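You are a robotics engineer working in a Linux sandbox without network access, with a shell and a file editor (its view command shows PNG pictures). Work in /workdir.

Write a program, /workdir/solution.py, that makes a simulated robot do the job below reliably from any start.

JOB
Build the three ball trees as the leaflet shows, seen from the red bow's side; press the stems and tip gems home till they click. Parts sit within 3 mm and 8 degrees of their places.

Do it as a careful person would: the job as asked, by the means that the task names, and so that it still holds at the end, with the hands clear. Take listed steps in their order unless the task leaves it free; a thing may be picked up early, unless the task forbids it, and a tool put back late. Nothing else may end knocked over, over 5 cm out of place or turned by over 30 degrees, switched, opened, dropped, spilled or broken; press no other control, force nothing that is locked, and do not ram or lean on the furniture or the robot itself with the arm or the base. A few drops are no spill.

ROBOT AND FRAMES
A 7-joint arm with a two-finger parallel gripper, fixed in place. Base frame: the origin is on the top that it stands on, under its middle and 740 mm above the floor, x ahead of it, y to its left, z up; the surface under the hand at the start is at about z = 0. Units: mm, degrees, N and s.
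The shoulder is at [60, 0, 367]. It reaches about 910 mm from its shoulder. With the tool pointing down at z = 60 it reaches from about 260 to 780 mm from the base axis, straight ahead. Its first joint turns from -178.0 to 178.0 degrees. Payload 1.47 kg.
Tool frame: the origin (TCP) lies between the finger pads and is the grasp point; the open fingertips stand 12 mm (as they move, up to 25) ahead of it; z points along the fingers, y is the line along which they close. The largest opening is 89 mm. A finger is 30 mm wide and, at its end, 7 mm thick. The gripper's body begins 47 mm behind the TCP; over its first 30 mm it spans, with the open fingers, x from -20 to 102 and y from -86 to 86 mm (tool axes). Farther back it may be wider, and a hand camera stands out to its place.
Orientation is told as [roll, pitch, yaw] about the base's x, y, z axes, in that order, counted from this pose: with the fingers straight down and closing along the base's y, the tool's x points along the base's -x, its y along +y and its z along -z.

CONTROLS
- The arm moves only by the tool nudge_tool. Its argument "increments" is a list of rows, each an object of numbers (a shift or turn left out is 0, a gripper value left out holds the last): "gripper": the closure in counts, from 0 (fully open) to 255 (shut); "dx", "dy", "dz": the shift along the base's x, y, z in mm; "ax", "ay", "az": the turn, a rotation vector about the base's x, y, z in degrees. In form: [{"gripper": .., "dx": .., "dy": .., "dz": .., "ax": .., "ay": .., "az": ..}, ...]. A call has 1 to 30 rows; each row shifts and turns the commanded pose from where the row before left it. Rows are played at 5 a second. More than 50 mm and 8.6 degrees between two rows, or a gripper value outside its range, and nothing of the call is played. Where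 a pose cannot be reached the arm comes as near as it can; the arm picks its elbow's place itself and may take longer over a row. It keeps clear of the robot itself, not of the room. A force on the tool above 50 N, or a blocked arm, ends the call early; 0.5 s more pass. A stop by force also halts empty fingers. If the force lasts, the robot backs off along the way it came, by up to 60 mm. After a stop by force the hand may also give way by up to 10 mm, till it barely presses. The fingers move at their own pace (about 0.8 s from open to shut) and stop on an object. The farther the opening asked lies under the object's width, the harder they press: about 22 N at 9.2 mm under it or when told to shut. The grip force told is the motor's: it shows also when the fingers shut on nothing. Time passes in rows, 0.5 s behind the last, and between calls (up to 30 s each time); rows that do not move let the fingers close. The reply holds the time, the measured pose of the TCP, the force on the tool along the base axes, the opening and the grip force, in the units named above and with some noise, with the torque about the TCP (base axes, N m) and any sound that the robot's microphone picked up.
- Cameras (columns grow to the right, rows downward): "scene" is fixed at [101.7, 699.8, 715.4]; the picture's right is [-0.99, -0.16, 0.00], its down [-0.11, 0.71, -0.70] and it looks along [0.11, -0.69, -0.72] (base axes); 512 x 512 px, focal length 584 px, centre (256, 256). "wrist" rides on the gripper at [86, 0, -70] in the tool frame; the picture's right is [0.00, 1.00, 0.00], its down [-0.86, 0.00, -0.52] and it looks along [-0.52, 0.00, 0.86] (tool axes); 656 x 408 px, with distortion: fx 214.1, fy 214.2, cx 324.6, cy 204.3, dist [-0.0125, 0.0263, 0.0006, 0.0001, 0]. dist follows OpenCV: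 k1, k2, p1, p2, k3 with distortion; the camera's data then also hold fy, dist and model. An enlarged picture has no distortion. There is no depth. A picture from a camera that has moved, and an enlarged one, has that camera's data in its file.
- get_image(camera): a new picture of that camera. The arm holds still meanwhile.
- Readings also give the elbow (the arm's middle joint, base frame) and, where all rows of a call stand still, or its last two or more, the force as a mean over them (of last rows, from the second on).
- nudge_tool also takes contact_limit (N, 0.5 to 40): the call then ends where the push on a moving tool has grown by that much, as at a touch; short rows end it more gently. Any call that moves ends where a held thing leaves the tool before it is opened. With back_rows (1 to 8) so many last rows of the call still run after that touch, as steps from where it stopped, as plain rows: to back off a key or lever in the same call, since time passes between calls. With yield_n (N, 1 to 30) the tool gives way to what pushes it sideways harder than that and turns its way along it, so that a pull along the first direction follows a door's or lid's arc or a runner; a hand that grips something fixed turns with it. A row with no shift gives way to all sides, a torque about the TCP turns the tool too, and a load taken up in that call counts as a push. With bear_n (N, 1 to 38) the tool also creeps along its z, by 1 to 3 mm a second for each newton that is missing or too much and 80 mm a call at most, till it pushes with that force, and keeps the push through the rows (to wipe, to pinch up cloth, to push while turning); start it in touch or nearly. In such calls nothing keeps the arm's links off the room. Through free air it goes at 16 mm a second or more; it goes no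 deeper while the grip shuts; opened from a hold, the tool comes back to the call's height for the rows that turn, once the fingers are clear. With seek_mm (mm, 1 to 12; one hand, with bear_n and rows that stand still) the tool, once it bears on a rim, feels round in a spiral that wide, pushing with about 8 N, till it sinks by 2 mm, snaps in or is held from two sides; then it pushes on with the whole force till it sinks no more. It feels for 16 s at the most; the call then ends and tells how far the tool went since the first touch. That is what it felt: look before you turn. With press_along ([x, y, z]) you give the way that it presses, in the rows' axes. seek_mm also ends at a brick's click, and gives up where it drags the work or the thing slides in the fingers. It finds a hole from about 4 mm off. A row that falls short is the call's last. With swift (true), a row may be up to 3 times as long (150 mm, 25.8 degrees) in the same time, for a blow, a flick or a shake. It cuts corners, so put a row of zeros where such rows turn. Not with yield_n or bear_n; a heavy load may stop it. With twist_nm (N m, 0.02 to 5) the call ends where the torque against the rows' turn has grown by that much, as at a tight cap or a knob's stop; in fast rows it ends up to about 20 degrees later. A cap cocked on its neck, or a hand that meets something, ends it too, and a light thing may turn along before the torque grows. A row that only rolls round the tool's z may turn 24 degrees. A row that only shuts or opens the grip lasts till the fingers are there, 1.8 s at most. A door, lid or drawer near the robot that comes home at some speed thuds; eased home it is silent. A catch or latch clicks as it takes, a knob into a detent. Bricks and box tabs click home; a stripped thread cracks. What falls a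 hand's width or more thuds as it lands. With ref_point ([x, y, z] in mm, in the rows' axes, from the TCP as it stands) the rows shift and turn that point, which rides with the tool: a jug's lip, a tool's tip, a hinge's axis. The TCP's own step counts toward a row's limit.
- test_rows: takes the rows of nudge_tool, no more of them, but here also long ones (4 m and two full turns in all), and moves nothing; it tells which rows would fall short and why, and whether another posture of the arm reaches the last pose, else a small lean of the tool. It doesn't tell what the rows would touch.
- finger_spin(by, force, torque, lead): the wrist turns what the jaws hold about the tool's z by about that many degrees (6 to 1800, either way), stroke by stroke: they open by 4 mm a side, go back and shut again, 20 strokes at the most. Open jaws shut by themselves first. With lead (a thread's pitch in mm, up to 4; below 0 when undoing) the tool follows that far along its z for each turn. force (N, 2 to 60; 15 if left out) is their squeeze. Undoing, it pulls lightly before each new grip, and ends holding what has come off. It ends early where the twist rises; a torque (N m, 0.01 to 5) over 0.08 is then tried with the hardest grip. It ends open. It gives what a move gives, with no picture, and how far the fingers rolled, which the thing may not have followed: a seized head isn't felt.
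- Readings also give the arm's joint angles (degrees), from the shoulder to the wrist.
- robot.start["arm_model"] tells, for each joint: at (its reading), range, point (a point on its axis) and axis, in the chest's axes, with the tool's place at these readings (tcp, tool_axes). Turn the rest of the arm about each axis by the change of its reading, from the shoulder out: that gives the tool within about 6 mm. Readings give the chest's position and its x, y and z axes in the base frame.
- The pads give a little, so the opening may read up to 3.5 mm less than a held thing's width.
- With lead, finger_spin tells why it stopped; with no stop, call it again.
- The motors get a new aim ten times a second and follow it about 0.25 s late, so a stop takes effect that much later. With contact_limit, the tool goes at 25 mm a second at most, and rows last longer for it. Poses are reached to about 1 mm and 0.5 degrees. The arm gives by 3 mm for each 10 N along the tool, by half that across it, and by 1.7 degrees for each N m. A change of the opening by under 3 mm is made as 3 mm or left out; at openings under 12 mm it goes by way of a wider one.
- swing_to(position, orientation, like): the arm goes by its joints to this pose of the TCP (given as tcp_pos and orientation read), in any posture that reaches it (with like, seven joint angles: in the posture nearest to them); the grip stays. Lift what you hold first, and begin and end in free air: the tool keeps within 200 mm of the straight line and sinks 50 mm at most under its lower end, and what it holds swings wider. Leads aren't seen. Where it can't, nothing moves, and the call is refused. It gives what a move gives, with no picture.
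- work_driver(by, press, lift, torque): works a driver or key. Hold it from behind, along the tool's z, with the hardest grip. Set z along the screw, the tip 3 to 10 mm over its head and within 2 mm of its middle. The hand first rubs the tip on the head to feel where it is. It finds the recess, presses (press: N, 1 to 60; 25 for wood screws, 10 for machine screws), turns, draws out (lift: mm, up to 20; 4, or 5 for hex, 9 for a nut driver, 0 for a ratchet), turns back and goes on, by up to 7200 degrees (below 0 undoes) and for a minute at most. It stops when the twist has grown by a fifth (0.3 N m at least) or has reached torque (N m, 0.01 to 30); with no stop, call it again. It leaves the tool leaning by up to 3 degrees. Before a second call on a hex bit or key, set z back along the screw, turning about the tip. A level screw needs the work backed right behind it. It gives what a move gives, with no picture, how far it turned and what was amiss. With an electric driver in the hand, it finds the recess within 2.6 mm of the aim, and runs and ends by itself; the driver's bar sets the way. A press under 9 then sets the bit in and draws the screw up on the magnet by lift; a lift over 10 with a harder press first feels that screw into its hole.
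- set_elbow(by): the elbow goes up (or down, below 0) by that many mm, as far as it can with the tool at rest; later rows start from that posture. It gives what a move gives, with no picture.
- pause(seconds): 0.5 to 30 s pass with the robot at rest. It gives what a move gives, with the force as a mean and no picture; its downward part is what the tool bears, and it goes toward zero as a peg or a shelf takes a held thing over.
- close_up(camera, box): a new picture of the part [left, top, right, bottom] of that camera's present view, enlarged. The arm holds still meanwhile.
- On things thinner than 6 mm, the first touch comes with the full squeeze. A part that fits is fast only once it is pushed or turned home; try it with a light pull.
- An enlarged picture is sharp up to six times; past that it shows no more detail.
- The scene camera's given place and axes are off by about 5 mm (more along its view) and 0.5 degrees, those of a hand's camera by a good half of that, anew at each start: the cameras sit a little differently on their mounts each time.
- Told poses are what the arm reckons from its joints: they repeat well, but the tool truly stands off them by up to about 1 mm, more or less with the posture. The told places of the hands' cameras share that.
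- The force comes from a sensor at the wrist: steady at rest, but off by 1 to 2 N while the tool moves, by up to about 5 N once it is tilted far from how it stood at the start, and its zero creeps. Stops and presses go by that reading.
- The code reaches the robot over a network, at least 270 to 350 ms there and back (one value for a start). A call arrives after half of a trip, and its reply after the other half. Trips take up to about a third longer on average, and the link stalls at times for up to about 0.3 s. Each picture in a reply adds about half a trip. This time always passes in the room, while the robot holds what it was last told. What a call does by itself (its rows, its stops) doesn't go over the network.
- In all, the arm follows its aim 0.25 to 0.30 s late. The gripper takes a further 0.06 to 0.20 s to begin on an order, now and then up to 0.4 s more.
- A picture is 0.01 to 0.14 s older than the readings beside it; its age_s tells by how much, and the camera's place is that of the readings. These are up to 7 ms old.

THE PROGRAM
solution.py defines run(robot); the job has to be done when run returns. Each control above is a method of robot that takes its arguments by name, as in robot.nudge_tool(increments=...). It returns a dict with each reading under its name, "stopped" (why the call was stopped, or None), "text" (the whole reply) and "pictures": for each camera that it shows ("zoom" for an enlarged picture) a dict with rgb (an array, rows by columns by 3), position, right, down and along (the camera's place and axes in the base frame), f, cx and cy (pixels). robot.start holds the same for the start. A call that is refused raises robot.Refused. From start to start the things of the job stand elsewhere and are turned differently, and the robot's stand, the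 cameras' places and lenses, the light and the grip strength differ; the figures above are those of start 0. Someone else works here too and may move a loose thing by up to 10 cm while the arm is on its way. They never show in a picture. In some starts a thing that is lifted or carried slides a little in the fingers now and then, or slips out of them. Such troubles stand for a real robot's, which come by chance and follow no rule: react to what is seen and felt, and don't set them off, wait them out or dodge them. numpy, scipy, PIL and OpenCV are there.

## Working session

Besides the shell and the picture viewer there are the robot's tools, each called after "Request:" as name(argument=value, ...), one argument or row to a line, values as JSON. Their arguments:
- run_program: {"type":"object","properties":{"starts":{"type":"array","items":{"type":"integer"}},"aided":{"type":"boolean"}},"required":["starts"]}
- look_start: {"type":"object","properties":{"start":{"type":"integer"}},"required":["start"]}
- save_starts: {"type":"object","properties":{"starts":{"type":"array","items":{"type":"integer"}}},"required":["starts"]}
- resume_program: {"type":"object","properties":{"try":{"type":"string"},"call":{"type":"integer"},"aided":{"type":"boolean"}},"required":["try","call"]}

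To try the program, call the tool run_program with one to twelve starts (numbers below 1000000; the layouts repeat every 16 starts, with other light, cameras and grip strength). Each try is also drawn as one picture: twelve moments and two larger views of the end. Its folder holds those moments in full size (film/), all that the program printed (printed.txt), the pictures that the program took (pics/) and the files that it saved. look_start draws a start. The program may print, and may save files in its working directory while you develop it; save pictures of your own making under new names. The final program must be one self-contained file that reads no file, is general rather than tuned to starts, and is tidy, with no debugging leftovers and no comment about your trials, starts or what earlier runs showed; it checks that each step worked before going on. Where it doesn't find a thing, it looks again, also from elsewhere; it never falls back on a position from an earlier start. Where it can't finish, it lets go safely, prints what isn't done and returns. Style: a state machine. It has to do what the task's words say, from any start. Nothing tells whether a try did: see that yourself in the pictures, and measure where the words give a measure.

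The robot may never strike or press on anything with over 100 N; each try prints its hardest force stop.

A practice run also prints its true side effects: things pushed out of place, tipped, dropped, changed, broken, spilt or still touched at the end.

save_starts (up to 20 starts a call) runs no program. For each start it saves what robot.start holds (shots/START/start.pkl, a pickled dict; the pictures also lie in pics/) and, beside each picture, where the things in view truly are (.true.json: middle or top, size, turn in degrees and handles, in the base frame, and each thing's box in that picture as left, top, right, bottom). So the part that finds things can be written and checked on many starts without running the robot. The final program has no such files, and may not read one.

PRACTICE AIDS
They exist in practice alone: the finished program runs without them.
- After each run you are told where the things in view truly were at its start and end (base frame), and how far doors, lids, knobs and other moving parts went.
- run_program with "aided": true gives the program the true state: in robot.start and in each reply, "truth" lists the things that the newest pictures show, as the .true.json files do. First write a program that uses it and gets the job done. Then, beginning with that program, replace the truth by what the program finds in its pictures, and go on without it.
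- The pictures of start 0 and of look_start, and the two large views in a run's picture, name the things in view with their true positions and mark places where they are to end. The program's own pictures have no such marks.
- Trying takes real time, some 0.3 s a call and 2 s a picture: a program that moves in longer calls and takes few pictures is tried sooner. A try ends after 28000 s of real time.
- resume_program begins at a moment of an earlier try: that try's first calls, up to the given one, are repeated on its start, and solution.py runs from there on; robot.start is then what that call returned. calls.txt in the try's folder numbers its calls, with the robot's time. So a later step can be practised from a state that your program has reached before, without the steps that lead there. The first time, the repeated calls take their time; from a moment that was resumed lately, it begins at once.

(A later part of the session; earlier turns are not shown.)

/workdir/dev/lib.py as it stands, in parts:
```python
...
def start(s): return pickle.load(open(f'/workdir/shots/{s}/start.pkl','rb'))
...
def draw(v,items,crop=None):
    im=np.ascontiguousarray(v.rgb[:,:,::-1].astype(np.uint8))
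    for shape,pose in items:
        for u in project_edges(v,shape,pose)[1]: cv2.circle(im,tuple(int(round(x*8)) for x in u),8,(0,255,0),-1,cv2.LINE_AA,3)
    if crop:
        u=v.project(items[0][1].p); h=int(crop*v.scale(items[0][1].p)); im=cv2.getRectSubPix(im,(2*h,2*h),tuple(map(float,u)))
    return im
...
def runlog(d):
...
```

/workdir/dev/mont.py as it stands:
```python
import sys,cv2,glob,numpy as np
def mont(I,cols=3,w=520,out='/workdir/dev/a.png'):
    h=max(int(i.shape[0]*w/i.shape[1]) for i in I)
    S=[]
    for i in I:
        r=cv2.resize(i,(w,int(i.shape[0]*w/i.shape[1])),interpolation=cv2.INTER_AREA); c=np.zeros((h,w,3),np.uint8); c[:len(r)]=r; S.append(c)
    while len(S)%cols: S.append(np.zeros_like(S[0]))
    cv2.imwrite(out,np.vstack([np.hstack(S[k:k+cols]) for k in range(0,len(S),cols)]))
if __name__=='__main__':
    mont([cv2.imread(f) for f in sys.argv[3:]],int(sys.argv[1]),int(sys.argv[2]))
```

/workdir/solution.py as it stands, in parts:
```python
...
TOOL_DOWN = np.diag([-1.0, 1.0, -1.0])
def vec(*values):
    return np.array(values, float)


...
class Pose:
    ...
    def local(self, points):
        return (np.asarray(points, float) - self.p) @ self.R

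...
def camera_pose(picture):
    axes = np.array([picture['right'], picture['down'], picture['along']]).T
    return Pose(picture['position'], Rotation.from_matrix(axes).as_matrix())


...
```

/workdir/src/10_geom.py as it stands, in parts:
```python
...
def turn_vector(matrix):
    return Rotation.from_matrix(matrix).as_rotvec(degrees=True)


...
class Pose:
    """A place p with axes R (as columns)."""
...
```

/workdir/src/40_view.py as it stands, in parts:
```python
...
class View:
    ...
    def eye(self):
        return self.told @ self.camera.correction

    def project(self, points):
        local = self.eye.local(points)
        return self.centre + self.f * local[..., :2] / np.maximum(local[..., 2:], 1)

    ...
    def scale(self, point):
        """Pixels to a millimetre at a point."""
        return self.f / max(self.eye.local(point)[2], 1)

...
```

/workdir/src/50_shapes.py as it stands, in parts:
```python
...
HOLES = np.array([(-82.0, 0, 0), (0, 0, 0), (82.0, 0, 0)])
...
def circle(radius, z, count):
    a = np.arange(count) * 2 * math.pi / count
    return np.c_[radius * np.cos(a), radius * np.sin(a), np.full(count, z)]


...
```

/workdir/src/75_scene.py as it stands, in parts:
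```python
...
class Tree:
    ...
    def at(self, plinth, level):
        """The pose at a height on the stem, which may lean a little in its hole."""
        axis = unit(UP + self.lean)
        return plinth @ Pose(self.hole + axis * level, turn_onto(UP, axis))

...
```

Request:
run_program(
  starts=[0,1,2,4,5,6],
)

```text
start 0: the program ran to its end; ended at 292 s after 168 calls; force stops 0; side effects: tree medium trunk is still touched; picture: runs/013_start0/film.png
truly, at the start (base frame, mm): tree plinth middle [309.0, -115.0, 23.0], turned -133.0 degrees; trunk sleeve middle [154.0, 224.0, 12.0], turned 91.0 degrees; drilled white ball middle [254.0, -408.0, 27.0], turned 106.0 degrees; trunk sleeve middle [179.0, 157.0, 12.0], turned 4.0 degrees; drilled silver ball middle [207.0, -343.0, 32.0], turned 24.0 degrees; spacer bead middle [330.0, -401.0, 15.0], turned -127.0 degrees; drilled white ball middle [250.0, -590.0, 19.0], turned -87.0 degrees; trunk sleeve middle [324.0, 196.0, 20.0], turned -70.0 degrees; drilled silver ball middle [415.0, -416.0, 32.0], turned 139.0 degrees; spacer bead middle [330.0, -498.0, 15.0], turned 119.0 degrees; short stem middle [233.0, 235.0, 53.0], turned -90.0 degrees; tip gem middle [163.0, 367.0, 13.0], turned 130.0 degrees; tall stem middle [318.0, 235.0, 84.0], turned -90.0 degrees; tip gem middle [301.0, 375.0, 21.0], turned -124.0 degrees; medium stem middle [403.0, 235.0, 65.0], turned -90.0 degrees; tip gem middle [414.0, 161.0, 12.0], turned -1.0 degrees
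truly, at the end (base frame, mm): tree plinth middle [309.0, -115.0, 23.0], turned -133.0 degrees; trunk sleeve middle [366.0, -57.0, 54.0], turned -107.0 degrees; drilled white ball middle [254.0, -408.0, 27.0], turned 106.0 degrees; trunk sleeve middle [179.0, 157.0, 12.0], turned 4.0 degrees; drilled silver ball middle [207.0, -343.0, 32.0], turned 24.0 degrees; spacer bead middle [330.0, -401.0, 15.0], turned -127.0 degrees; drilled white ball middle [250.0, -590.0, 19.0], turned -87.0 degrees; trunk sleeve middle [325.0, 196.0, 224.0], turned -70.0 degrees; drilled silver ball middle [415.0, -416.0, 32.0], turned 139.0 degrees; spacer bead middle [330.0, -498.0, 15.0], turned 119.0 degrees; short stem middle [367.0, -57.0, 67.0], turned -155.0 degrees; tip gem middle [163.0, 367.0, 13.0], turned 130.0 degrees; tall stem middle [311.0, -117.0, 98.0], turned -154.0 degrees; tip gem middle [301.0, 375.0, 21.0], turned -124.0 degrees; medium stem middle [255.0, -177.0, 79.0], turned -169.0 degrees; tip gem middle [414.0, 161.0, 12.0], turned -1.0 degrees
carry: there is no way to the tree
 [2, 1, 1] real 152 cpu 31

start 1: the program ran to its end; ended at 103 s after 59 calls; force stops 0; side effects: tree short stem is still touched; picture: runs/013_start1/film.png
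truly, at the start (base frame, mm): tree plinth middle [308.0, 178.0, 23.0], turned -73.0 degrees; trunk sleeve middle [112.0, 417.0, 12.0], turned 79.0 degrees; drilled white ball middle [316.0, -231.0, 27.0], turned -70.0 degrees; trunk sleeve middle [281.0, 393.0, 20.0], turned -1.0 degrees; drilled silver ball middle [263.0, -142.0, 32.0], turned -132.0 degrees; spacer bead middle [408.0, -206.0, 15.0], turned 81.0 degrees; drilled white ball middle [231.0, -399.0, 19.0], turned -146.0 degrees; trunk sleeve middle [327.0, 356.0, 12.0], turned -6.0 degrees; drilled silver ball middle [338.0, -326.0, 32.0], turned -28.0 degrees; spacer bead middle [406.0, -307.0, 15.0], turned 26.0 degrees; short stem middle [231.0, 434.0, 53.0], turned -92.0 degrees; tip gem middle [212.0, 536.0, 21.0], turned -163.0 degrees; tall stem middle [316.0, 431.0, 84.0], turned -92.0 degrees; tip gem middle [267.0, 522.0, 21.0], turned 114.0 degrees; medium stem middle [401.0, 427.0, 65.0], turned -92.0 degrees; tip gem middle [233.0, 395.0, 21.0], turned 99.0 degrees
truly, at the end (base frame, mm): tree plinth middle [308.0, 178.0, 23.0], turned -73.0 degrees; trunk sleeve middle [112.0, 417.0, 12.0], turned 79.0 degrees; drilled white ball middle [316.0, -231.0, 27.0], turned -70.0 degrees; trunk sleeve middle [281.0, 393.0, 20.0], turned -1.0 degrees; drilled silver ball middle [263.0, -142.0, 32.0], turned -132.0 degrees; spacer bead middle [408.0, -206.0, 15.0], turned 81.0 degrees; drilled white ball middle [231.0, -399.0, 19.0], turned -146.0 degrees; trunk sleeve middle [327.0, 356.0, 12.0], turned -6.0 degrees; drilled silver ball middle [338.0, -326.0, 32.0], turned -28.0 degrees; spacer bead middle [406.0, -307.0, 15.0], turned 26.0 degrees; short stem middle [286.0, 258.0,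 84.0], turned -115.0 degrees; tip gem middle [212.0, 536.0, 21.0], turned -163.0 degrees; tall stem middle [316.0, 431.0, 84.0], turned -92.0 degrees; tip gem middle [267.0, 522.0, 21.0], turned 114.0 degrees; medium stem middle [401.0, 427.0, 65.0], turned -92.0 degrees; tip gem middle [233.0, 395.0, 21.0], turned 99.0 degrees
lower: it did not go on
 [0, 0, 0] real 55 cpu 11

start 2: the program ran to its end; ended at 97 s after 59 calls; force stops 0; side effects: tree short stem is still touched; picture: runs/013_start2/film.png
truly, at the start (base frame, mm): tree plinth middle [300.0, 148.0, 23.0], turned -105.0 degrees; trunk sleeve middle [213.0, 577.0, 20.0], turned -132.0 degrees; drilled white ball middle [318.0, -170.0, 27.0], turned -90.0 degrees; trunk sleeve middle [360.0, 571.0, 20.0], turned 69.0 degrees; drilled silver ball middle [202.0, 17.0, 26.0], turned -53.0 degrees; spacer bead middle [345.0, -108.0, 7.0], turned -32.0 degrees; drilled white ball middle [277.0, -241.0, 27.0], turned -117.0 degrees; trunk sleeve middle [403.0, 495.0, 20.0], turned -90.0 degrees; drilled silver ball middle [272.0, -473.0, 26.0], turned 46.0 degrees; spacer bead middle [407.0, -328.0, 15.0], turned -178.0 degrees; short stem middle [233.0, 435.0, 53.0], turned -90.0 degrees; tip gem middle [192.0, 450.0, 21.0], turned -171.0 degrees; tall stem middle [318.0, 435.0, 84.0], turned -90.0 degrees; tip gem middle [271.0, 364.0, 12.0], turned -3.0 degrees; medium stem middle [403.0, 435.0, 65.0], turned -90.0 degrees; tip gem middle [337.0, 394.0, 21.0], turned 30.0 degrees
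truly, at the end (base frame, mm): tree plinth middle [300.0, 148.0, 23.0], turned -105.0 degrees; trunk sleeve middle [213.0, 577.0, 20.0], turned -132.0 degrees; drilled white ball middle [318.0, -170.0, 27.0], turned -90.0 degrees; trunk sleeve middle [360.0, 571.0, 20.0], turned 69.0 degrees; drilled silver ball middle [202.0, 17.0, 26.0], turned -53.0 degrees; spacer bead middle [345.0, -108.0, 7.0], turned -32.0 degrees; drilled white ball middle [277.0, -241.0, 27.0], turned -117.0 degrees; trunk sleeve middle [403.0, 495.0, 20.0], turned -90.0 degrees; drilled silver ball middle [272.0, -473.0, 26.0], turned 46.0 degrees; spacer bead middle [407.0, -328.0, 15.0], turned -178.0 degrees; short stem middle [325.0, 227.0, 84.0], turned -116.0 degrees; tip gem middle [192.0, 450.0, 21.0], turned -171.0 degrees; tall stem middle [318.0, 435.0, 84.0], turned -90.0 degrees; tip gem middle [271.0, 364.0, 12.0], turned -3.0 degrees; medium stem middle [403.0, 435.0, 65.0], turned -90.0 degrees; tip gem middle [337.0, 394.0, 21.0], turned 30.0 degrees
lower: it did not go on
 [0, 0, 0] real 64 cpu 11

start 4: the program ran to its end; ended at 88 s after 51 calls; force stops 0; side effects: tree short stem is still touched; picture: runs/013_start4/film.png
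truly, at the start (base frame, mm): tree plinth middle [292.0, 93.0, 23.0], turned -59.0 degrees; trunk sleeve middle [202.0, 465.0, 20.0], turned -90.0 degrees; drilled white ball middle [186.0, -446.0, 19.0], turned -15.0 degrees; trunk sleeve middle [391.0, 342.0, 20.0], turned 146.0 degrees; drilled silver ball middle [302.0, -282.0, 32.0], turned 1.0 degrees; spacer bead middle [360.0, -225.0, 15.0], turned 123.0 degrees; drilled white ball middle [353.0, -491.0, 21.0], turned 56.0 degrees; trunk sleeve middle [417.0, 430.0, 20.0], turned -136.0 degrees; drilled silver ball middle [264.0, -358.0, 32.0], turned -109.0 degrees; spacer bead middle [304.0, -175.0, 12.0], turned -72.0 degrees; short stem middle [233.0, 385.0, 53.0], turned -90.0 degrees; tip gem middle [92.0, 512.0, 13.0], turned 68.0 degrees; tall stem middle [318.0, 385.0, 84.0], turned -90.0 degrees; tip gem middle [263.0, 444.0, 21.0], turned 177.0 degrees; medium stem middle [403.0, 385.0, 65.0], turned -90.0 degrees; tip gem middle [359.0, 431.0, 21.0], turned -23.0 degrees
truly, at the end (base frame, mm): tree plinth middle [292.0, 93.0, 23.0], turned -59.0 degrees; trunk sleeve middle [202.0, 465.0, 20.0], turned -90.0 degrees; drilled white ball middle [186.0, -446.0, 19.0], turned -15.0 degrees; trunk sleeve middle [391.0, 342.0, 20.0], turned 146.0 degrees; drilled silver ball middle [302.0, -282.0, 32.0], turned 1.0 degrees; spacer bead middle [360.0, -225.0, 15.0], turned 123.0 degrees; drilled white ball middle [353.0, -491.0, 21.0], turned 56.0 degrees; trunk sleeve middle [417.0, 430.0, 20.0], turned -136.0 degrees; drilled silver ball middle [264.0, -358.0, 32.0], turned -109.0 degrees; spacer bead middle [304.0, -175.0, 12.0], turned -72.0 degrees; short stem middle [251.0, 166.0,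 111.0], turned -116.0 degrees; tip gem middle [92.0, 512.0, 13.0], turned 68.0 degrees; tall stem middle [318.0, 385.0, 84.0], turned -90.0 degrees; tip gem middle [263.0, 444.0, 21.0], turned 177.0 degrees; medium stem middle [403.0, 385.0, 65.0], turned -90.0 degrees; tip gem middle [359.0, 431.0, 21.0], turned -23.0 degrees
aim: the tree is not where it was
 [0, 0, 0] real 50 cpu 12

start 5: the program ran to its end; ended at 476 s after 283 calls; force stops 0; side effects: none; picture: runs/013_start5/film.png
truly, at the start (base frame, mm): tree plinth middle [285.0, 140.0, 23.0], turned 59.0 degrees; trunk sleeve middle [155.0, 434.0, 12.0], turned 104.0 degrees; drilled white ball middle [281.0, -139.0, 27.0], turned 24.0 degrees; trunk sleeve middle [288.0, 493.0, 20.0], turned 104.0 degrees; spacer bead middle [408.0, -122.0, 11.0], turned 47.0 degrees; trunk sleeve middle [362.0, 498.0, 20.0], turned 36.0 degrees; drilled silver ball middle [309.0, -251.0, 32.0], turned -92.0 degrees; spacer bead middle [376.0, -226.0, 15.0], turned -149.0 degrees; short stem middle [233.0, 435.0, 53.0], turned -90.0 degrees; tip gem middle [191.0, 582.0, 21.0], turned 76.0 degrees; tall stem middle [318.0, 435.0, 84.0], turned -90.0 degrees; tip gem middle [232.0, 398.0, 21.0], turned 1.0 degrees; medium stem middle [403.0, 435.0, 65.0], turned -90.0 degrees; tip gem middle [269.0, 570.0, 21.0], turned 19.0 degrees; leaflet middle [543.0, 149.0, 133.0], turned -81.0 degrees; stem board middle [318.0, 490.0, 18.0], turned -90.0 degrees
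truly, at the end (base frame, mm): tree plinth middle [285.0, 140.0, 23.0], turned 59.0 degrees; trunk sleeve middle [324.0, 213.0, 54.0], turned -79.0 degrees; drilled white ball middle [281.0, -139.0, 27.0], turned 24.0 degrees; trunk sleeve middle [241.0, 71.0, 54.0], turned 154.0 degrees; drilled silver ball middle [324.0, 212.0, 90.0], turned -96.0 degrees; spacer bead middle [408.0, -122.0, 11.0], turned 47.0 degrees; drilled white ball middle [371.0, -475.0, 21.0], turned -17.0 degrees; trunk sleeve middle [282.0, 142.0, 54.0], turned 21.0 degrees; drilled silver ball middle [282.0, 142.0, 90.0], turned -7.0 degrees; spacer bead middle [290.0, -212.0, 15.0], turned -143.0 degrees; short stem middle [241.0, 71.0, 67.0], turned 122.0 degrees; tip gem middle [191.0, 582.0, 21.0], turned 76.0 degrees; tall stem middle [282.0, 142.0, 98.0], turned -133.0 degrees; tip gem middle [232.0, 398.0, 21.0], turned 1.0 degrees; medium stem middle [324.0, 213.0, 79.0], turned -112.0 degrees; tip gem middle [269.0, 570.0, 21.0], turned 19.0 degrees
pick: the spacer bead has moved
 [2, 3, 3] real 227 cpu 39

start 6: the program ran to its end; ended at 446 s after 274 calls; force stops 0; side effects: tree medium bead is still touched; picture: runs/013_start6/film.png
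truly, at the start (base frame, mm): tree plinth middle [306.0, 233.0, 23.0], turned -90.0 degrees; trunk sleeve middle [86.0, 495.0, 12.0], turned -39.0 degrees; drilled white ball middle [350.0, -81.0, 27.0], turned 134.0 degrees; trunk sleeve middle [262.0, 449.0, 20.0], turned 77.0 degrees; drilled silver ball middle [242.0, -95.0, 32.0], turned -95.0 degrees; spacer bead middle [352.0, -174.0, 15.0], turned -179.0 degrees; drilled white ball middle [420.0, -259.0, 27.0], turned -29.0 degrees; trunk sleeve middle [318.0, 444.0, 20.0], turned -85.0 degrees; drilled silver ball middle [272.0, -206.0, 32.0], turned -152.0 degrees; spacer bead middle [349.0, -249.0, 15.0], turned 125.0 degrees; short stem middle [233.0, 485.0, 53.0], turned -90.0 degrees; tip gem middle [67.0, 627.0, 13.0], turned -50.0 degrees; tall stem middle [318.0, 485.0, 84.0], turned -90.0 degrees; tip gem middle [300.0, 676.0, 11.0], turned 70.0 degrees; medium stem middle [403.0, 485.0, 65.0], turned -90.0 degrees; tip gem middle [207.0, 655.0, 13.0], turned -142.0 degrees
truly, at the end (base frame, mm): tree plinth middle [306.0, 233.0, 23.0], turned -90.0 degrees; trunk sleeve middle [309.0, 233.0, 54.0], turned -73.0 degrees; drilled white ball middle [350.0, -82.0, 27.0], turned 134.0 degrees; trunk sleeve middle [309.0, 150.0, 54.0], turned 53.0 degrees; drilled silver ball middle [308.0, 150.0, 90.0], turned -11.0 degrees; spacer bead middle [352.0, -174.0, 15.0], turned -179.0 degrees; drilled white ball middle [420.0, -259.0, 27.0], turned -29.0 degrees; trunk sleeve middle [310.0, 315.0, 54.0], turned -128.0 degrees; drilled silver ball middle [309.0, 232.0, 90.0], turned -33.0 degrees; spacer bead middle [347.0, -249.0, 220.0], turned 126.0 degrees; short stem middle [310.0, 315.0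, 67.0], turned -116.0 degrees; tip gem middle [67.0, 627.0, 13.0], turned -50.0 degrees; tall stem middle [309.0, 233.0, 98.0], turned -97.0 degrees; tip gem middle [300.0, 676.0, 11.0], turned 70.0 degrees; medium stem middle [309.0, 151.0, 79.0], turned -114.0 degrees; tip gem middle [207.0, 655.0, 13.0], turned -142.0 degrees
carry: there is no way to the tree
 [2, 3, 3] real 216 cpu 40
```

```bash
cd /workdir; for s in 1 2 4; do echo == $s; grep -v '^    \[' runs/013_start$s/full.txt | cut -c1-200 | tail -14; done; for s in 0 6; do echo == $s;  grep -v '^    [\[l]' runs/013_start$s/full.txt | cut -c1-200 | tail -7; done; grep -n 'aim\]' runs/013_start[124]/full.txt
```

```text
== 1
--- short stem left
  plan 0.1 [ 0.    0.   25.99] [ 0.  0. -1.]
  gate [ 0.01 -0.36  0.01] 0.72
  gripped 11.9 [ 0.4 -0.1  0.2]
  hold [-0.24 -0.02 -0.37] [ 0.01 -0.62 -0.  ] 0.84
  target [ -9.74 -11.41   0.  ] [-0.09 -0.1   0.  ] 1
    low -3.9 left 23.9 [0. 0. 0.] True 0
    low 1.3 left 18.7 [-0.1  0.2 -0.1] False 0
    low 1.4 left 18.6 [-0.8 -0.9  2.9] False 0
    low 1.4 left 18.6 [-0.7 -1.4  7.6] False 0
    low 1.5 left 18.5 [-1.5 -2.2 10.1] False 0
    low 1.6 left 18.4 [-2.  -2.9 14.6] False 0
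  lowered in 1.6 left 18.4 drop 18 [-2.  -2.9 14.6] 0 5
lower: it did not go on
== 2
--- short stem left
  plan 0.1 [ 0.    0.   25.99] [ 0.  0. -1.]
  gate [-0.12 -0.36  0.01] 0.7
  gripped 12.0 [-0.6  0.4  0.4]
  hold [0.08 0.29 0.03] [-0.09  0.14  0.  ] 0.88
  target [-10.2  -10.99   0.  ] [-0.11  0.16 -0.  ] 1
    low -3.6 left 23.6 [0. 0. 0.] True 0
    low 1.4 left 18.6 [ 0.2  0.  -0.2] False 0
    low 1.9 left 18.1 [-0.5  0.2  0.9] False 0
    low 2.0 left 18.0 [-1.4 -0.9  5.7] False 0
    low 2.0 left 18.0 [-1.3 -1.1  7.4] False 0
    low 2.1 left 17.9 [-2.  -1.2 12.2] False 0
  lowered in 2.1 left 17.9 drop 18 [-2.  -1.2 12.2] 0 5
lower: it did not go on
== 4
plinth [293.69  94.48  42.64] -58.81918526552874 -0.7370968328497469 6 [-0.82 -0.21  1.5 ]
short stem [0.53 0.14 0.21]
medium stem [0.12 0.13 0.42]
tall stem [0.13 0.51 0.11]
[('trunk sleeve', array([201., 467.,  15.])), ('trunk sleeve', array([393., 344.,  15.])), ('trunk sleeve', array([420., 434.,  15.])), ('silver ball', array([ 301., -282.,   32.])), ('silver ball', a
--- short stem left
  plan 1.6 [ 3.99  0.   25.64] [-0.17  0.   -0.98]
  gate [ 0.39 -0.17  0.01] 0.65
  gripped 12.0 [0.5 0.  0.2]
  hold [-0.47 -0.18 -0.22] [ 0.05 -0.68 -0.01] 0.78
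  target [ 0.  0. 12.] [0. 0. 0.] 0
aim: the tree is not where it was
== 0
  check [-0.52  0.05  0.13] [ 0.09  0.17 57.3 ] 0.77
--- trunk sleeve middle
  located [324.76 196.61  21.  ] 0.0 0.93 0.32
  plan 3.7 [ 4.   0.  20.3] [ 0.5   0.   -0.87]
  gate [ 1.03 -0.12  0.02] 0.93
  gripped 24.0 [0.3 0.3 0.6]
carry: there is no way to the tree
== 6
  check [-0.64 -0.38  0.39] [ 0.87  0.14 57.29] 0.65
--- spacer bead middle
  located [ 347.56 -249.72   15.67] 0.0 0.92 0.48
  plan 0.2 [ 0.    0.   21.65] [ 0.  0. -1.]
  gate [0.4  0.03 0.01] 0.96
  gripped 24.1 [-0.4 -0.1  0.5]
carry: there is no way to the tree
runs/013_start1/full.txt:30:    [20 aim]
runs/013_start2/full.txt:30:    [20 aim]
runs/013_start4/full.txt:30:    [20 aim]
```

```bash
cd /workdir/dev && cat > t.py <<'E'
from lib import *
ims=[]
for s in (1,2,4):
    V=runlog(f'013_start{s}'); v=V[20]
    im=draw(v,[(v.kind.shape,v.tool@v.hold)])
    tgt=v.plinth@Pose(HOLES[0])
    for u in v.project(tgt.at(circle(6.27,0,30))): cv2.circle(im,tuple(int(x*8) for x in u),8,(0,0,255),-1,cv2.LINE_AA,3)
    ims.append(im); print(s,v.plinth.p,tgt.p,v.camera.correction.p,turn_vector(v.camera.correction.R),v.eye.p-tgt.p,v.scale(tgt.p))
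mont(ims,2,1320)
E
python3 t.py; grep -h plinth ../runs/013_start[124]/full.txt
```

```text
1 [310.25 179.69  43.05] [286.02 258.03  43.05] [-0.92  1.65 -4.62] [-0.08  0.15  0.35] [ 45.52  56.   158.85] 6.86496720984723
2 [303.3  146.04  42.84] [324.78 225.18  42.83] [ 1.41 -0.17  0.8 ] [0.16 0.08 0.34] [ 49.77  51.27 153.1 ] 6.785364974977985
4 [293.69  94.48  42.64] [251.23 164.64  42.64] [-0.82 -0.21  1.5 ] [ 0.18 -0.01  0.04] [ 65.3   70.73 149.1 ] 6.386045904885623
plinth [310.25 179.69  43.05] -72.80865713741021 -0.7185904497073248 6 [-0.92  1.65 -4.62]
plinth [303.3  146.04  42.84] -105.18683724165152 -0.6497498460433088 6 [ 1.41 -0.17  0.8 ]
plinth [293.69  94.48  42.64] -58.81918526552874 -0.7370968328497469 6 [-0.82 -0.21  1.5 ]
```

View /workdir/dev/a.png

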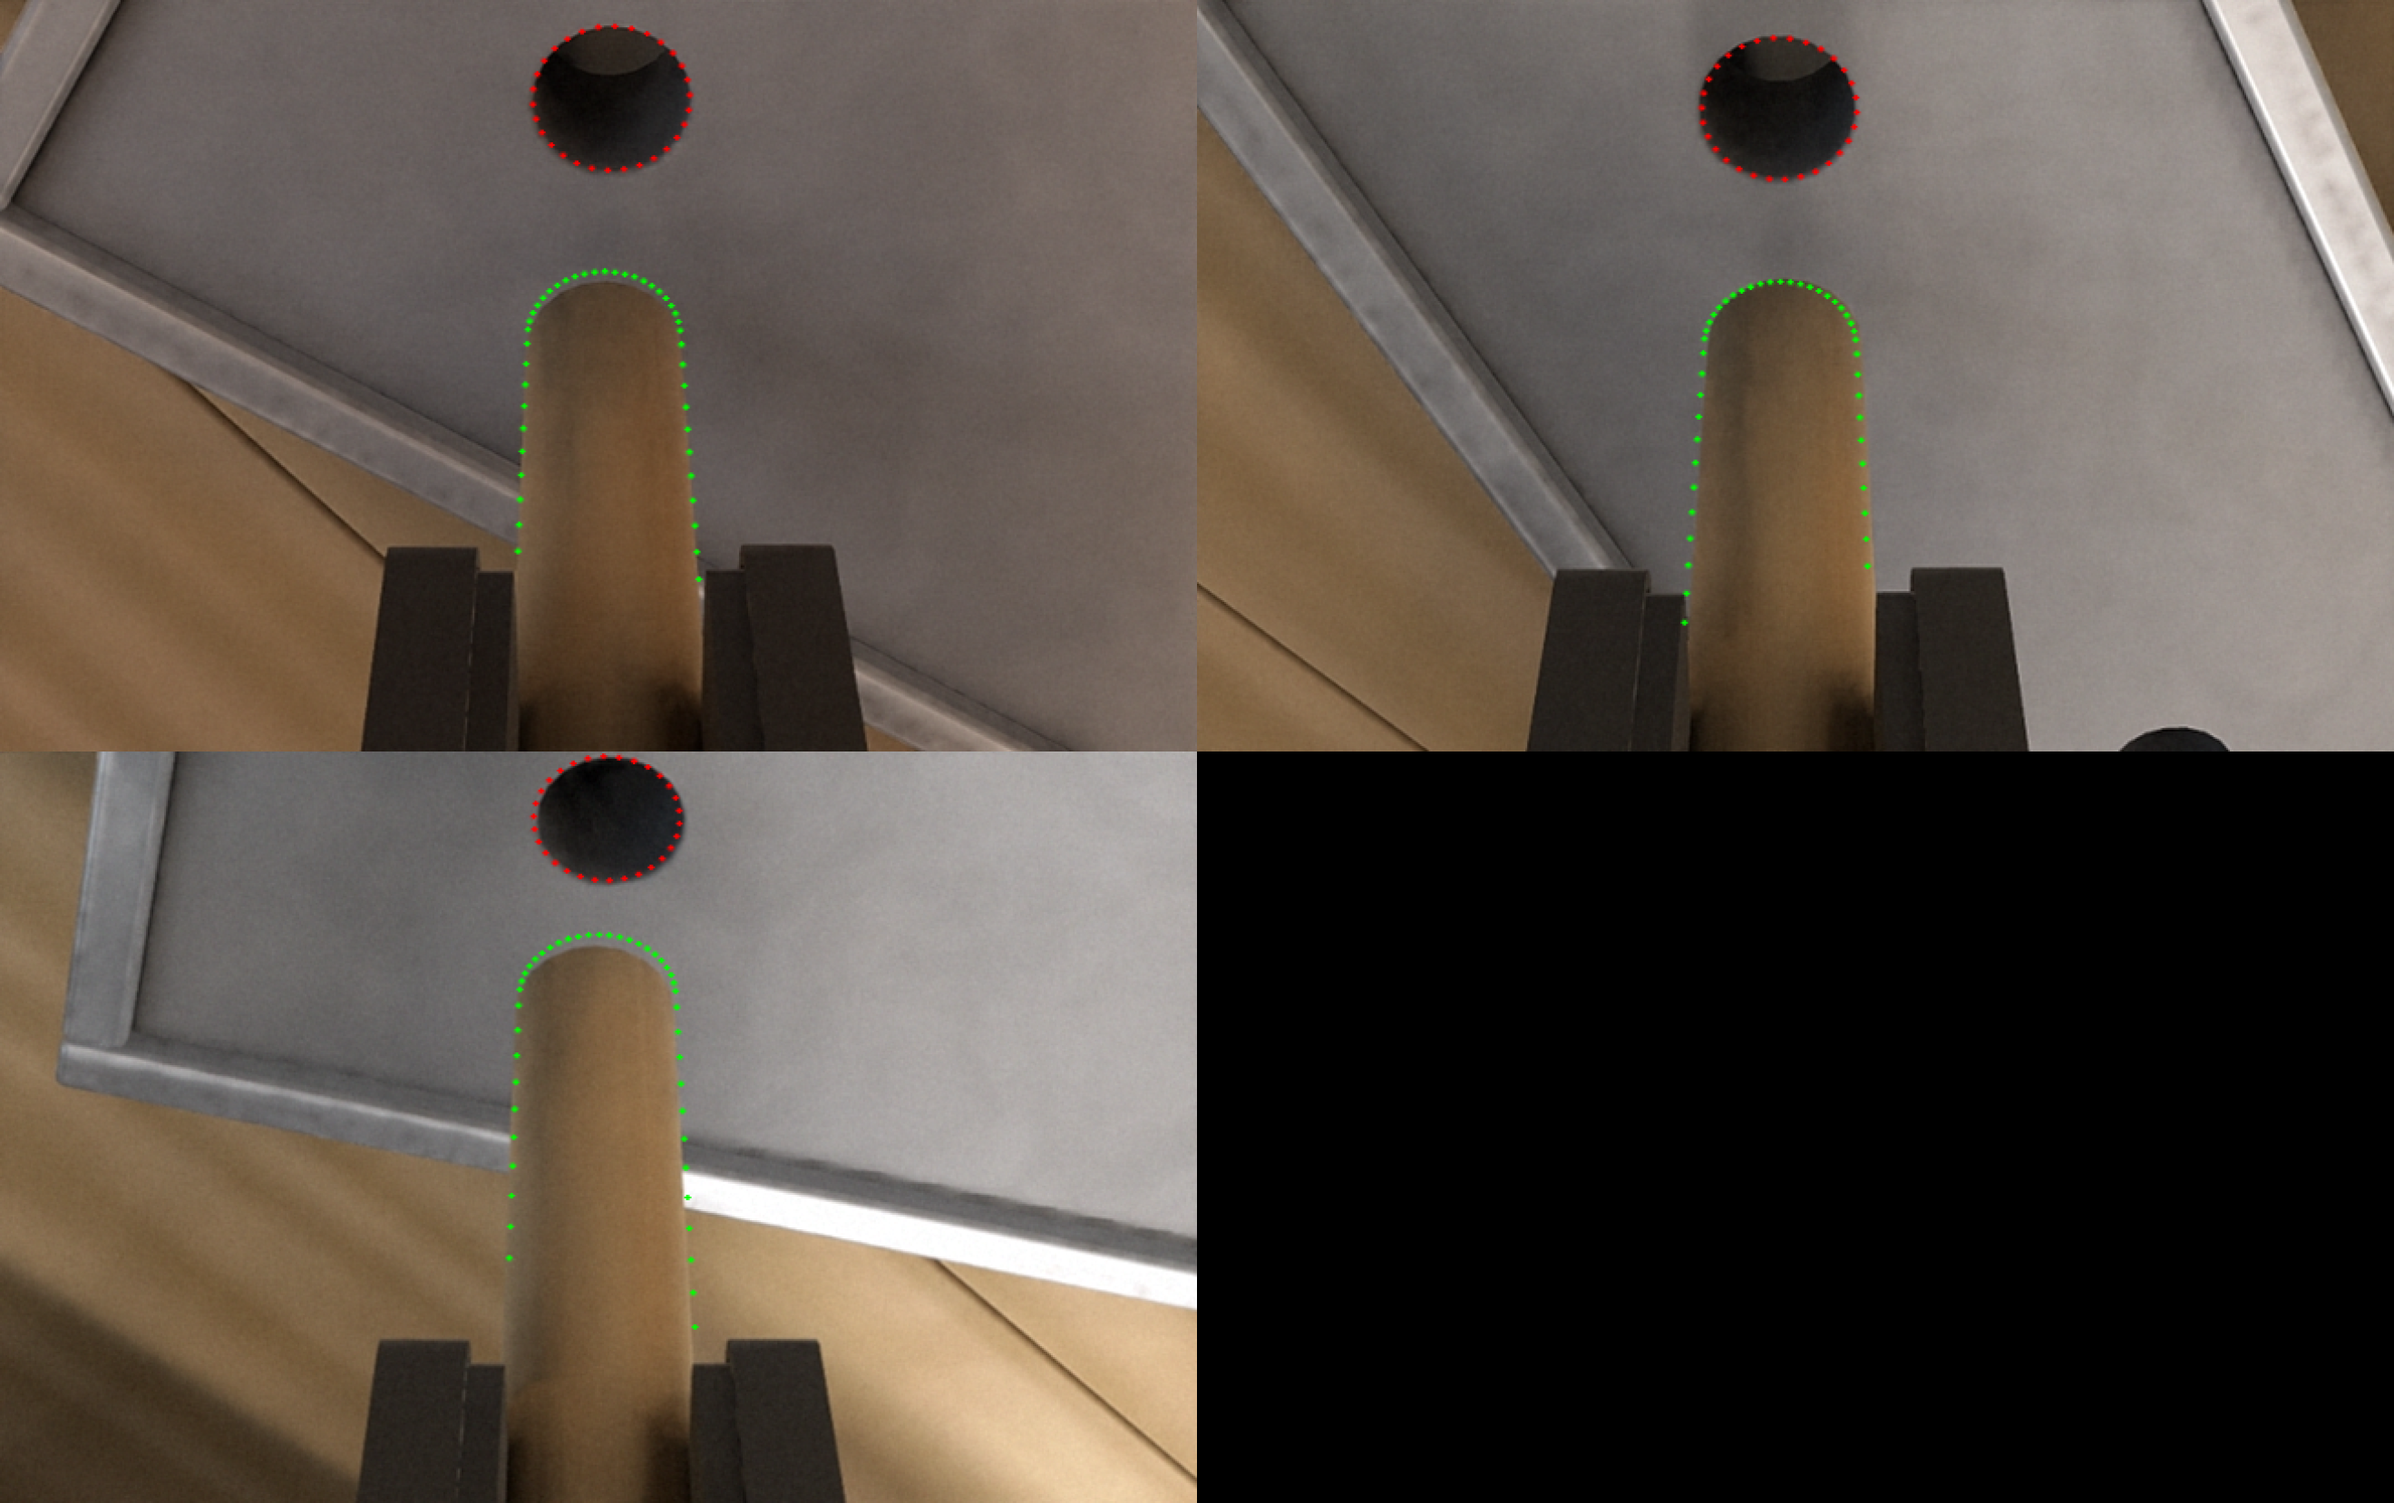

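```bash
cd /workdir && tail -12 runs/013_start1/calls.txt | cut -c1-250; cat dev/x_base.py | head -50; cat > dev/e1.py <<'E'

def zoom_scene(robot, p, r, name):
    s = robot.start['pictures']['scene'] if 'scene' in robot.start.get('pictures', {}) else robot.get_image(camera='scene')['pictures']['scene']
    l = camera_pose(s).local(p); u = np.array([s['cx'], s['cy']]) + s['f'] * l[:2] / l[2]
    robot.close_up(camera='scene', box=[int(u[0]-r), int(u[1]-r), int(u[0]+r), int(u[1]+r)])
def run(robot):
    np.set_printoptions(precision=2, suppress=True)
    r = robot.pause(seconds=0.5); print(r['tcp_pos'], r['force'], r['wrist_torque'])
    robot.close_up(camera='wrist', box=[270, 130, 380, 198])
    zoom_scene(robot, vec(286, 258, 45), 42, 'a')
    r = robot.nudge_tool(increments=[{'dz': 40}] * 7 + [{'dx': -30, 'dy': 40}] * 4); print(r['tcp_pos'], r['orientation'])
    r = robot.nudge_tool(increments=[{'ax': 6, 'ay': 2}] * 7); print(r['tcp_pos'], r['orientation'])
    axes = Rotation.from_euler('xyz', r['orientation'], degrees=True).as_matrix() @ TOOL_DOWN
    zoom_scene(robot, np.array(r['tcp_pos']) + axes[:, 2] * 66, 42, 'b')
E
cat src/*.py dev/e1.py > solution.py
```

```text
48 88.5 s swing_to
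49 90.2 s nudge_tool
50 92.2 s nudge_tool
51 92.6 s close_up
52 94.0 s nudge_tool
53 95.1 s nudge_tool
54 97.0 s nudge_tool
55 98.2 s nudge_tool
56 99.3 s nudge_tool
57 100.4 s nudge_tool
58 101.6 s nudge_tool
59 102.8 s nudge_tool
import pickle,time
np.set_printoptions(precision=2,suppress=True,linewidth=170)
class X:
    def __init__(s,robot):
        s.robot=robot
        if 'arm_model' not in robot.start or 'wrist' not in robot.start['pictures']:
            st=pickle.load(open('/workdir/shots/0/start.pkl','rb'))
        s.arm=Arm(robot); s.camera=Camera(s.arm); s.log=[]; s.blocks=[]
        s.T={}
        for t in robot.start['truth']+robot.get_image(camera='wrist')['truth']: s.T[t['name'],tuple(t['centre'])]=t
        read=s.arm.read
        def rd(r): s.last=r; read(r)
        s.arm.read=rd
    def t(s,name): return [t for t in s.T.values() if name in t['name']]
    def say(s,tag): print(tag,s.arm.pose.p,s.arm.force,s.last['wrist_torque'],s.arm.opening,s.last['stopped'],{k:v for k,v in s.last.items() if 'sound' in k or 'hear' in k or 'mic' in k})
    def tr(s,*names):
        for t in s.robot.get_image(camera='scene')['truth']:
            if any(n in t['name'] for n in names): print('    T',t['name'],t['centre'],t['tilt'])
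    def keep(s,tag,v,extra=None):
        s.log.append((tag,v.told.p,v.told.R,v.f,v.centre,v.blockers,cv2.imencode('.png',v.rgb.astype(np.uint8))[1],extra)); return v
    def dump(s): pickle.dump(s.log,open('log.pkl','wb'))
    def look(s,P,dirs,rad,pts=None,bear=None):
        arm,camera=s.arm,s.camera; out=[]
        for az,zen,lean in dirs:
            poses=[]
            for b in (range(0,360,30) if bear is None else [bear+az]):
              for da in (0,30,-30,60,-60):
               for dz in (0,-12):
                R=tool_axes(b,lean); d=about_z(az+da)@vec(np.sin(np.radians(zen+dz)),0,np.cos(np.radians(zen+dz)))
                eye=P+d*(228+(R@camera.mount.p)[2]-P[2])/d[2]
                x=Pose(eye-R@camera.mount.p,R); uv=camera.pixels(x,P)
                if 60<uv[1]<205 and abs(uv[0]-325)<170: poses.append((abs(da)/30-dz/12,x))
            if not poses: continue
            i,q=arm.chain.postures([x for _,x in poses]); cost=arm.effort(q)+np.array([c for c,_ in poses])[i]
            for k in np.argsort(cost):
                if arm.free(q[k:k+1],arm.hand(),s.blocks,15) and arm.travel(q[k],s.blocks): break
            else: continue
            out.append(camera.frame(P if pts is None else pts,rad))
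        return out
    def over(s,pose):
        arm=s.arm; top=arm.cruise_pose(pose,arm.hand()); i,q=arm.chain.postures([pose])
        for k in np.argsort(arm.effort(q)):
            path=arm.chain.follow(q[k],pose,top)
            if path is not None and arm.travel(path[-1],s.blocks): return arm.glide(pose)
        print('NO WAY')
    def cal(s):
        pl=s.t('plinth')[0]; P=np.array(pl['centre']); F=Pose(np.r_[P[:2],FLOOR],about_z(pl['yaw']))@Pose([0,3,0]); az=heading(P-s.arm.chain.shoulder)
        sb=s.t('tall')[0]; s.bench=bench=Pose(np.r_[sb['centre'][:2],0],about_z(sb['yaw']+90))
        s.blocks=[box_in(bench,(225,-900,0),(600,-20,275)),box_in(bench,(235,-900,380),(600,900,900))]
        V=s.look(P,[(az+b,abs(31-lean-8),lean) for b,lean in ((0,0),(-70,20),(-140,0),(70,20),(140,0))],8,F.at([[x,y,0] for x in(-125,125) for y in(-40,40)]),0)
```

```bash
cd /workdir && cat > dev/e1.py <<'E'

def zoom_scene(robot, p, r):
    s = robot.get_image(camera='scene')['pictures']['scene']
    l = camera_pose(s).local(p); u = np.array([s['cx'], s['cy']]) + s['f'] * l[:2] / l[2]
    robot.close_up(camera='scene', box=[int(u[0]-r), int(u[1]-r), int(u[0]+r), int(u[1]+r)])
def run(robot):
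    np.set_printoptions(precision=2, suppress=True)
    r = robot.pause(seconds=0.5); print(r['tcp_pos'], r['force'], r['wrist_torque'])
    robot.close_up(camera='wrist', box=[270, 130, 380, 198])
    zoom_scene(robot, vec(286, 258, 45), 42)
    r = robot.nudge_tool(increments=[{'dz': 40}] * 10 + [{'dx': -20, 'dy': 40}] * 5); print(r['tcp_pos'], r['orientation'])
    axes = Rotation.from_euler('xyz', r['orientation'], degrees=True).as_matrix() @ TOOL_DOWN
    r = robot.nudge_tool(increments=[{'ax': 6, 'ay': 2}] * 7); print(r['tcp_pos'], r['orientation'])
    axes = Rotation.from_euler('xyz', r['orientation'], degrees=True).as_matrix() @ TOOL_DOWN
    zoom_scene(robot, np.array(r['tcp_pos']) + axes[:, 2] * 62, 42)
E
cat src/*.py dev/e1.py > solution.py
```

```text
(no output)
```

Request:
resume_program(
  try="013_start1",
  call=59,
)

```text
start 1: the program ran to its end; ended at 114 s after 8 calls; force stops 0; side effects: tree short stem is still touched; picture: runs/014_start1/film.png
truly, at the start (base frame, mm): tree plinth middle [308.0, 178.0, 23.0], turned -73.0 degrees; trunk sleeve middle [112.0, 417.0, 12.0], turned 79.0 degrees; drilled white ball middle [316.0, -231.0, 27.0], turned -70.0 degrees; trunk sleeve middle [281.0, 393.0, 20.0], turned -1.0 degrees; drilled silver ball middle [263.0, -142.0, 32.0], turned -132.0 degrees; spacer bead middle [408.0, -206.0, 15.0], turned 81.0 degrees; drilled white ball middle [231.0, -399.0, 19.0], turned -146.0 degrees; trunk sleeve middle [327.0, 356.0, 12.0], turned -6.0 degrees; drilled silver ball middle [338.0, -326.0, 32.0], turned -28.0 degrees; spacer bead middle [406.0, -307.0, 15.0], turned 26.0 degrees; short stem middle [231.0, 434.0, 53.0], turned -92.0 degrees; tip gem middle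 [212.0, 536.0, 21.0], turned -163.0 degrees; tall stem middle [316.0, 431.0, 84.0], turned -92.0 degrees; tip gem middle [267.0, 522.0, 21.0], turned 114.0 degrees; medium stem middle [401.0, 427.0, 65.0], turned -92.0 degrees; tip gem middle [233.0, 395.0, 21.0], turned 99.0 degrees
truly, at the end (base frame, mm): tree plinth middle [308.0, 178.0, 23.0], turned -73.0 degrees; trunk sleeve middle [112.0, 417.0, 12.0], turned 79.0 degrees; drilled white ball middle [316.0, -231.0, 27.0], turned -70.0 degrees; trunk sleeve middle [281.0, 393.0, 20.0], turned -1.0 degrees; drilled silver ball middle [263.0, -142.0, 32.0], turned -132.0 degrees; spacer bead middle [408.0, -206.0, 15.0], turned 81.0 degrees; drilled white ball middle [231.0, -399.0, 19.0], turned -146.0 degrees; trunk sleeve middle [327.0, 356.0, 12.0], turned -6.0 degrees; drilled silver ball middle [338.0, -326.0, 32.0], turned -28.0 degrees; spacer bead middle [406.0, -307.0, 15.0], turned 26.0 degrees; short stem middle [180.0, 475.0, 492.0], turned -126.0 degrees; tip gem middle [212.0, 536.0, 21.0], turned -163.0 degrees; tall stem middle [316.0, 431.0, 84.0], turned -92.0 degrees; tip gem middle [267.0, 522.0, 21.0], turned 114.0 degrees; medium stem middle [401.0, 427.0, 65.0], turned -92.0 degrees; tip gem middle [233.0, 395.0, 21.0], turned 99.0 degrees
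[286.2, 257.6, 110.3] [2.6, 1.1, -1.5] [0.03, -0.14, 0.0]
[185.3, 457.5, 510.8] [0.0, 0.6, -130.2]
[185.8, 457.6, 511.4] [-40.2, 21.5, -138.6]
```

```bash
cd /workdir && ls runs/014_start1/pics | tail; python3 dev/mont.py 3 660 $(ls runs/014_start1/pics/*zoom.png | tail -3)
```

```text
077_zoom.json
077_zoom.png
078_scene.json
078_scene.png
079_zoom.json
079_zoom.png
083_scene.json
083_scene.png
084_zoom.json
084_zoom.png
```

View /workdir/dev/a.png

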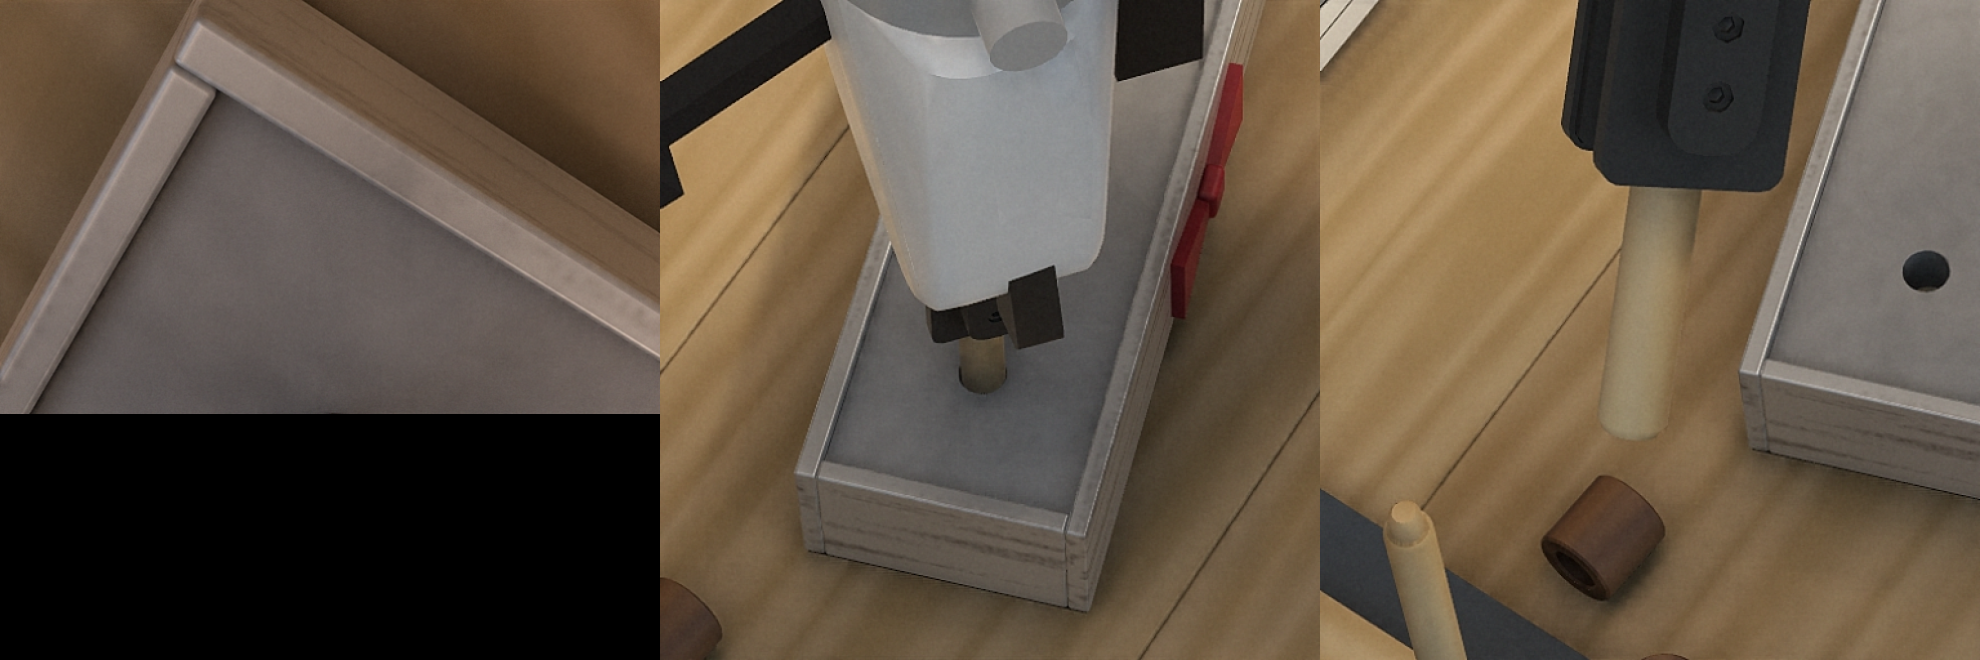

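```bash
cd /workdir && for f in runs/012_start3 runs/013_start0 runs/013_start5 runs/013_start6; do echo == $f; awk '/^--- .*stem/{p=1} /^--- trunk/{p=0} p' $f/full.txt | grep -E 'low |---' | awk '{ if ($1=="---") printf "\n%s: ", $2; else {sub(/^ *low /,""); sub(/left [-0-9.]* /,""); sub(/ (True|False) .*/,""); gsub(/  +/," "); printf "%s; ", $0}}'; echo; done; python3 - <<'E'
import cv2
im=cv2.imread('/workdir/runs/014_start1/pics/084_zoom.png'); im2=cv2.imread('/workdir/runs/014_start1/pics/079_zoom.png'); print(im.shape)
s=im.shape[0]/660
a=cv2.getRectSubPix(im,(110,110),(315*s,410*s)); b=cv2.getRectSubPix(im2,(70,70),(322*s,370*s))
import numpy as np
cv2.imwrite('/workdir/dev/a.png',np.hstack([cv2.resize(x,(600,600),interpolation=cv2.INTER_CUBIC) for x in (a,b)]))
E
```

```text
== runs/012_start3

short: -4.0 [0. 0. 0.]; 18.8 [-0.4 0. 1.7]; 18.9 [-0.5 0. 3.6]; 19.0 [-2.2 0.2 10.3]; 19.1 [-2.1 2.1 13.4]; 20.2 [-3. 0.3 17.3]; 
medium: -4.0 [0. 0. 0.]; 2.0 [ 0.1 0.1 -0.1]; 2.9 [ 0.1 -0.1 0.1]; 3.8 [0.3 0.2 0.3]; 6.0 [ 0.1 -0.3 -0.1]; 18.5 [ 0. -0.1 0.7]; 18.6 [-0.6 -0.4 3. ]; 18.9 [-1.9 -0.9 8.1]; 18.9 [-2.2 -0.4 10.1]; 18.9 [-1.6 -1.2 13.9]; 19.3 [-1.7 -1.1 15.9]; 19.9 [-3.4 -1.7 19.1]; 
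tall: -4.7 [0. 0. 0.]; 19.4 [-0.2 -0.2 1.5]; 19.5 [-1.1 -0.4 4.9]; 19.5 [-0.8 -0.7 7.1]; 19.7 [-1.4 -0.1 11.9]; 19.6 [-1.2 -0.1 13.7]; 21.2 [-5. -2.8 15.5]; 
== runs/013_start0

short: -3.7 [0. 0. 0.]; 1.3 [ 0. 0.1 -0.3]; 2.4 [-0.1 0. -0.6]; 18.6 [-0.4 0.6 0.6]; 18.6 [-1. 0.7 2.9]; 18.8 [-2.8 1. 8.9]; 18.8 [-2.5 1.5 10.9]; 18.7 [-3.6 2. 15.7]; 19.1 [-2.4 0.5 17. ]; 20.0 [-2.8 0.7 17.2]; 
medium: -3.9 [0. 0. 0.]; 18.5 [-0.1 0.6 0.1]; 18.6 [-1. 0.8 6.1]; 18.7 [-0.5 0.9 8. ]; 18.6 [-1. 1.1 11.3]; 19.0 [-1.2 1.6 16. ]; 20.1 [-2.4 0.6 16.3]; 
tall: -3.9 [0. 0. 0.]; 18.7 [ 0.1 -0.3 1.7]; 18.8 [0.6 0.2 2.7]; 18.9 [-0.6 0.8 8.3]; 19.0 [-0.8 0.1 10.3]; 19.1 [-1. 0.2 14. ]; 20.3 [-2. 1.9 16.1]; 
== runs/013_start5

short: -3.7 [0. 0. 0.]; 18.7 [ 0.2 -0.2 1. ]; 18.7 [ 0.3 -0.5 3.5]; 18.9 [-0.3 -0.5 10. ]; 19.0 [ 0.1 0. 13.5]; 20.1 [ 0.3 0.3 16.6]; 
medium: -3.9 [0. 0. 0.]; 2.3 [ 0. 0. -0.1]; 3.7 [0. 0. 0.1]; 19.1 [0.3 0.7 2.7]; 19.2 [-1.1 -0.8 8.4]; 19.2 [-0.3 -1.5 10.3]; 19.5 [-1.9 -1.6 15. ]; 20.3 [-1.6 -2. 15.1]; 
tall: -3.6 [0. 0. 0.]; 18.6 [-0.2 -0.4 0.9]; 18.6 [-0.5 -0.5 2.6]; 18.5 [-0.7 -0.8 7.4]; 18.6 [-0.7 -1.5 9.7]; 18.8 [-0.7 -1.5 13.8]; 20.0 [-2.3 -0.1 15.2]; 
== runs/013_start6

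short: -4.4 [0. 0. 0.]; 1.8 [ 0.1 0. -0.1]; 2.7 [-0.3 0. 0.1]; 4.8 [-0.2 -0.3 0.1]; 18.8 [-1.1 -1.1 3.1]; 18.9 [-2.3 -2.6 7.9]; 18.9 [-2.7 -1.5 9.4]; 18.9 [-2.4 -2.9 11.9]; 19.1 [-2.5 -2.1 14.9]; 19.5 [-2.3 -1.9 16.8]; 20.2 [-3.1 -3. 20.3]; 
medium: -3.9 [0. 0. 0.]; 0.9 [ 0.2 -0.1 0. ]; 1.6 [ 0.1 -0.6 1.1]; 3.8 [ 0.3 -0.1 0.2]; 18.5 [0. 0. 0.5]; 18.5 [-0.5 -0.5 2.9]; 18.7 [-1.3 -0.7 8.1]; 18.7 [-2. -1. 11.]; 18.9 [-2.6 -1.4 15.6]; 19.1 [-1.2 -1.8 17.4]; 19.9 [-2.6 -3. 21.3]; 
tall: -3.4 [0. 0. 0.]; 18.7 [ 0. -0.3 1.6]; 18.8 [-0.3 -0.7 5. ]; 18.9 [-0.3 -0.9 7. ]; 19.1 [-0.7 -1.3 11. ]; 19.1 [-0.6 -1.1 12.8]; 19.1 [-0.3 -0.9 14.4]; 20.1 [-3. -3.7 18.6]; 
(512, 512, 3)
```

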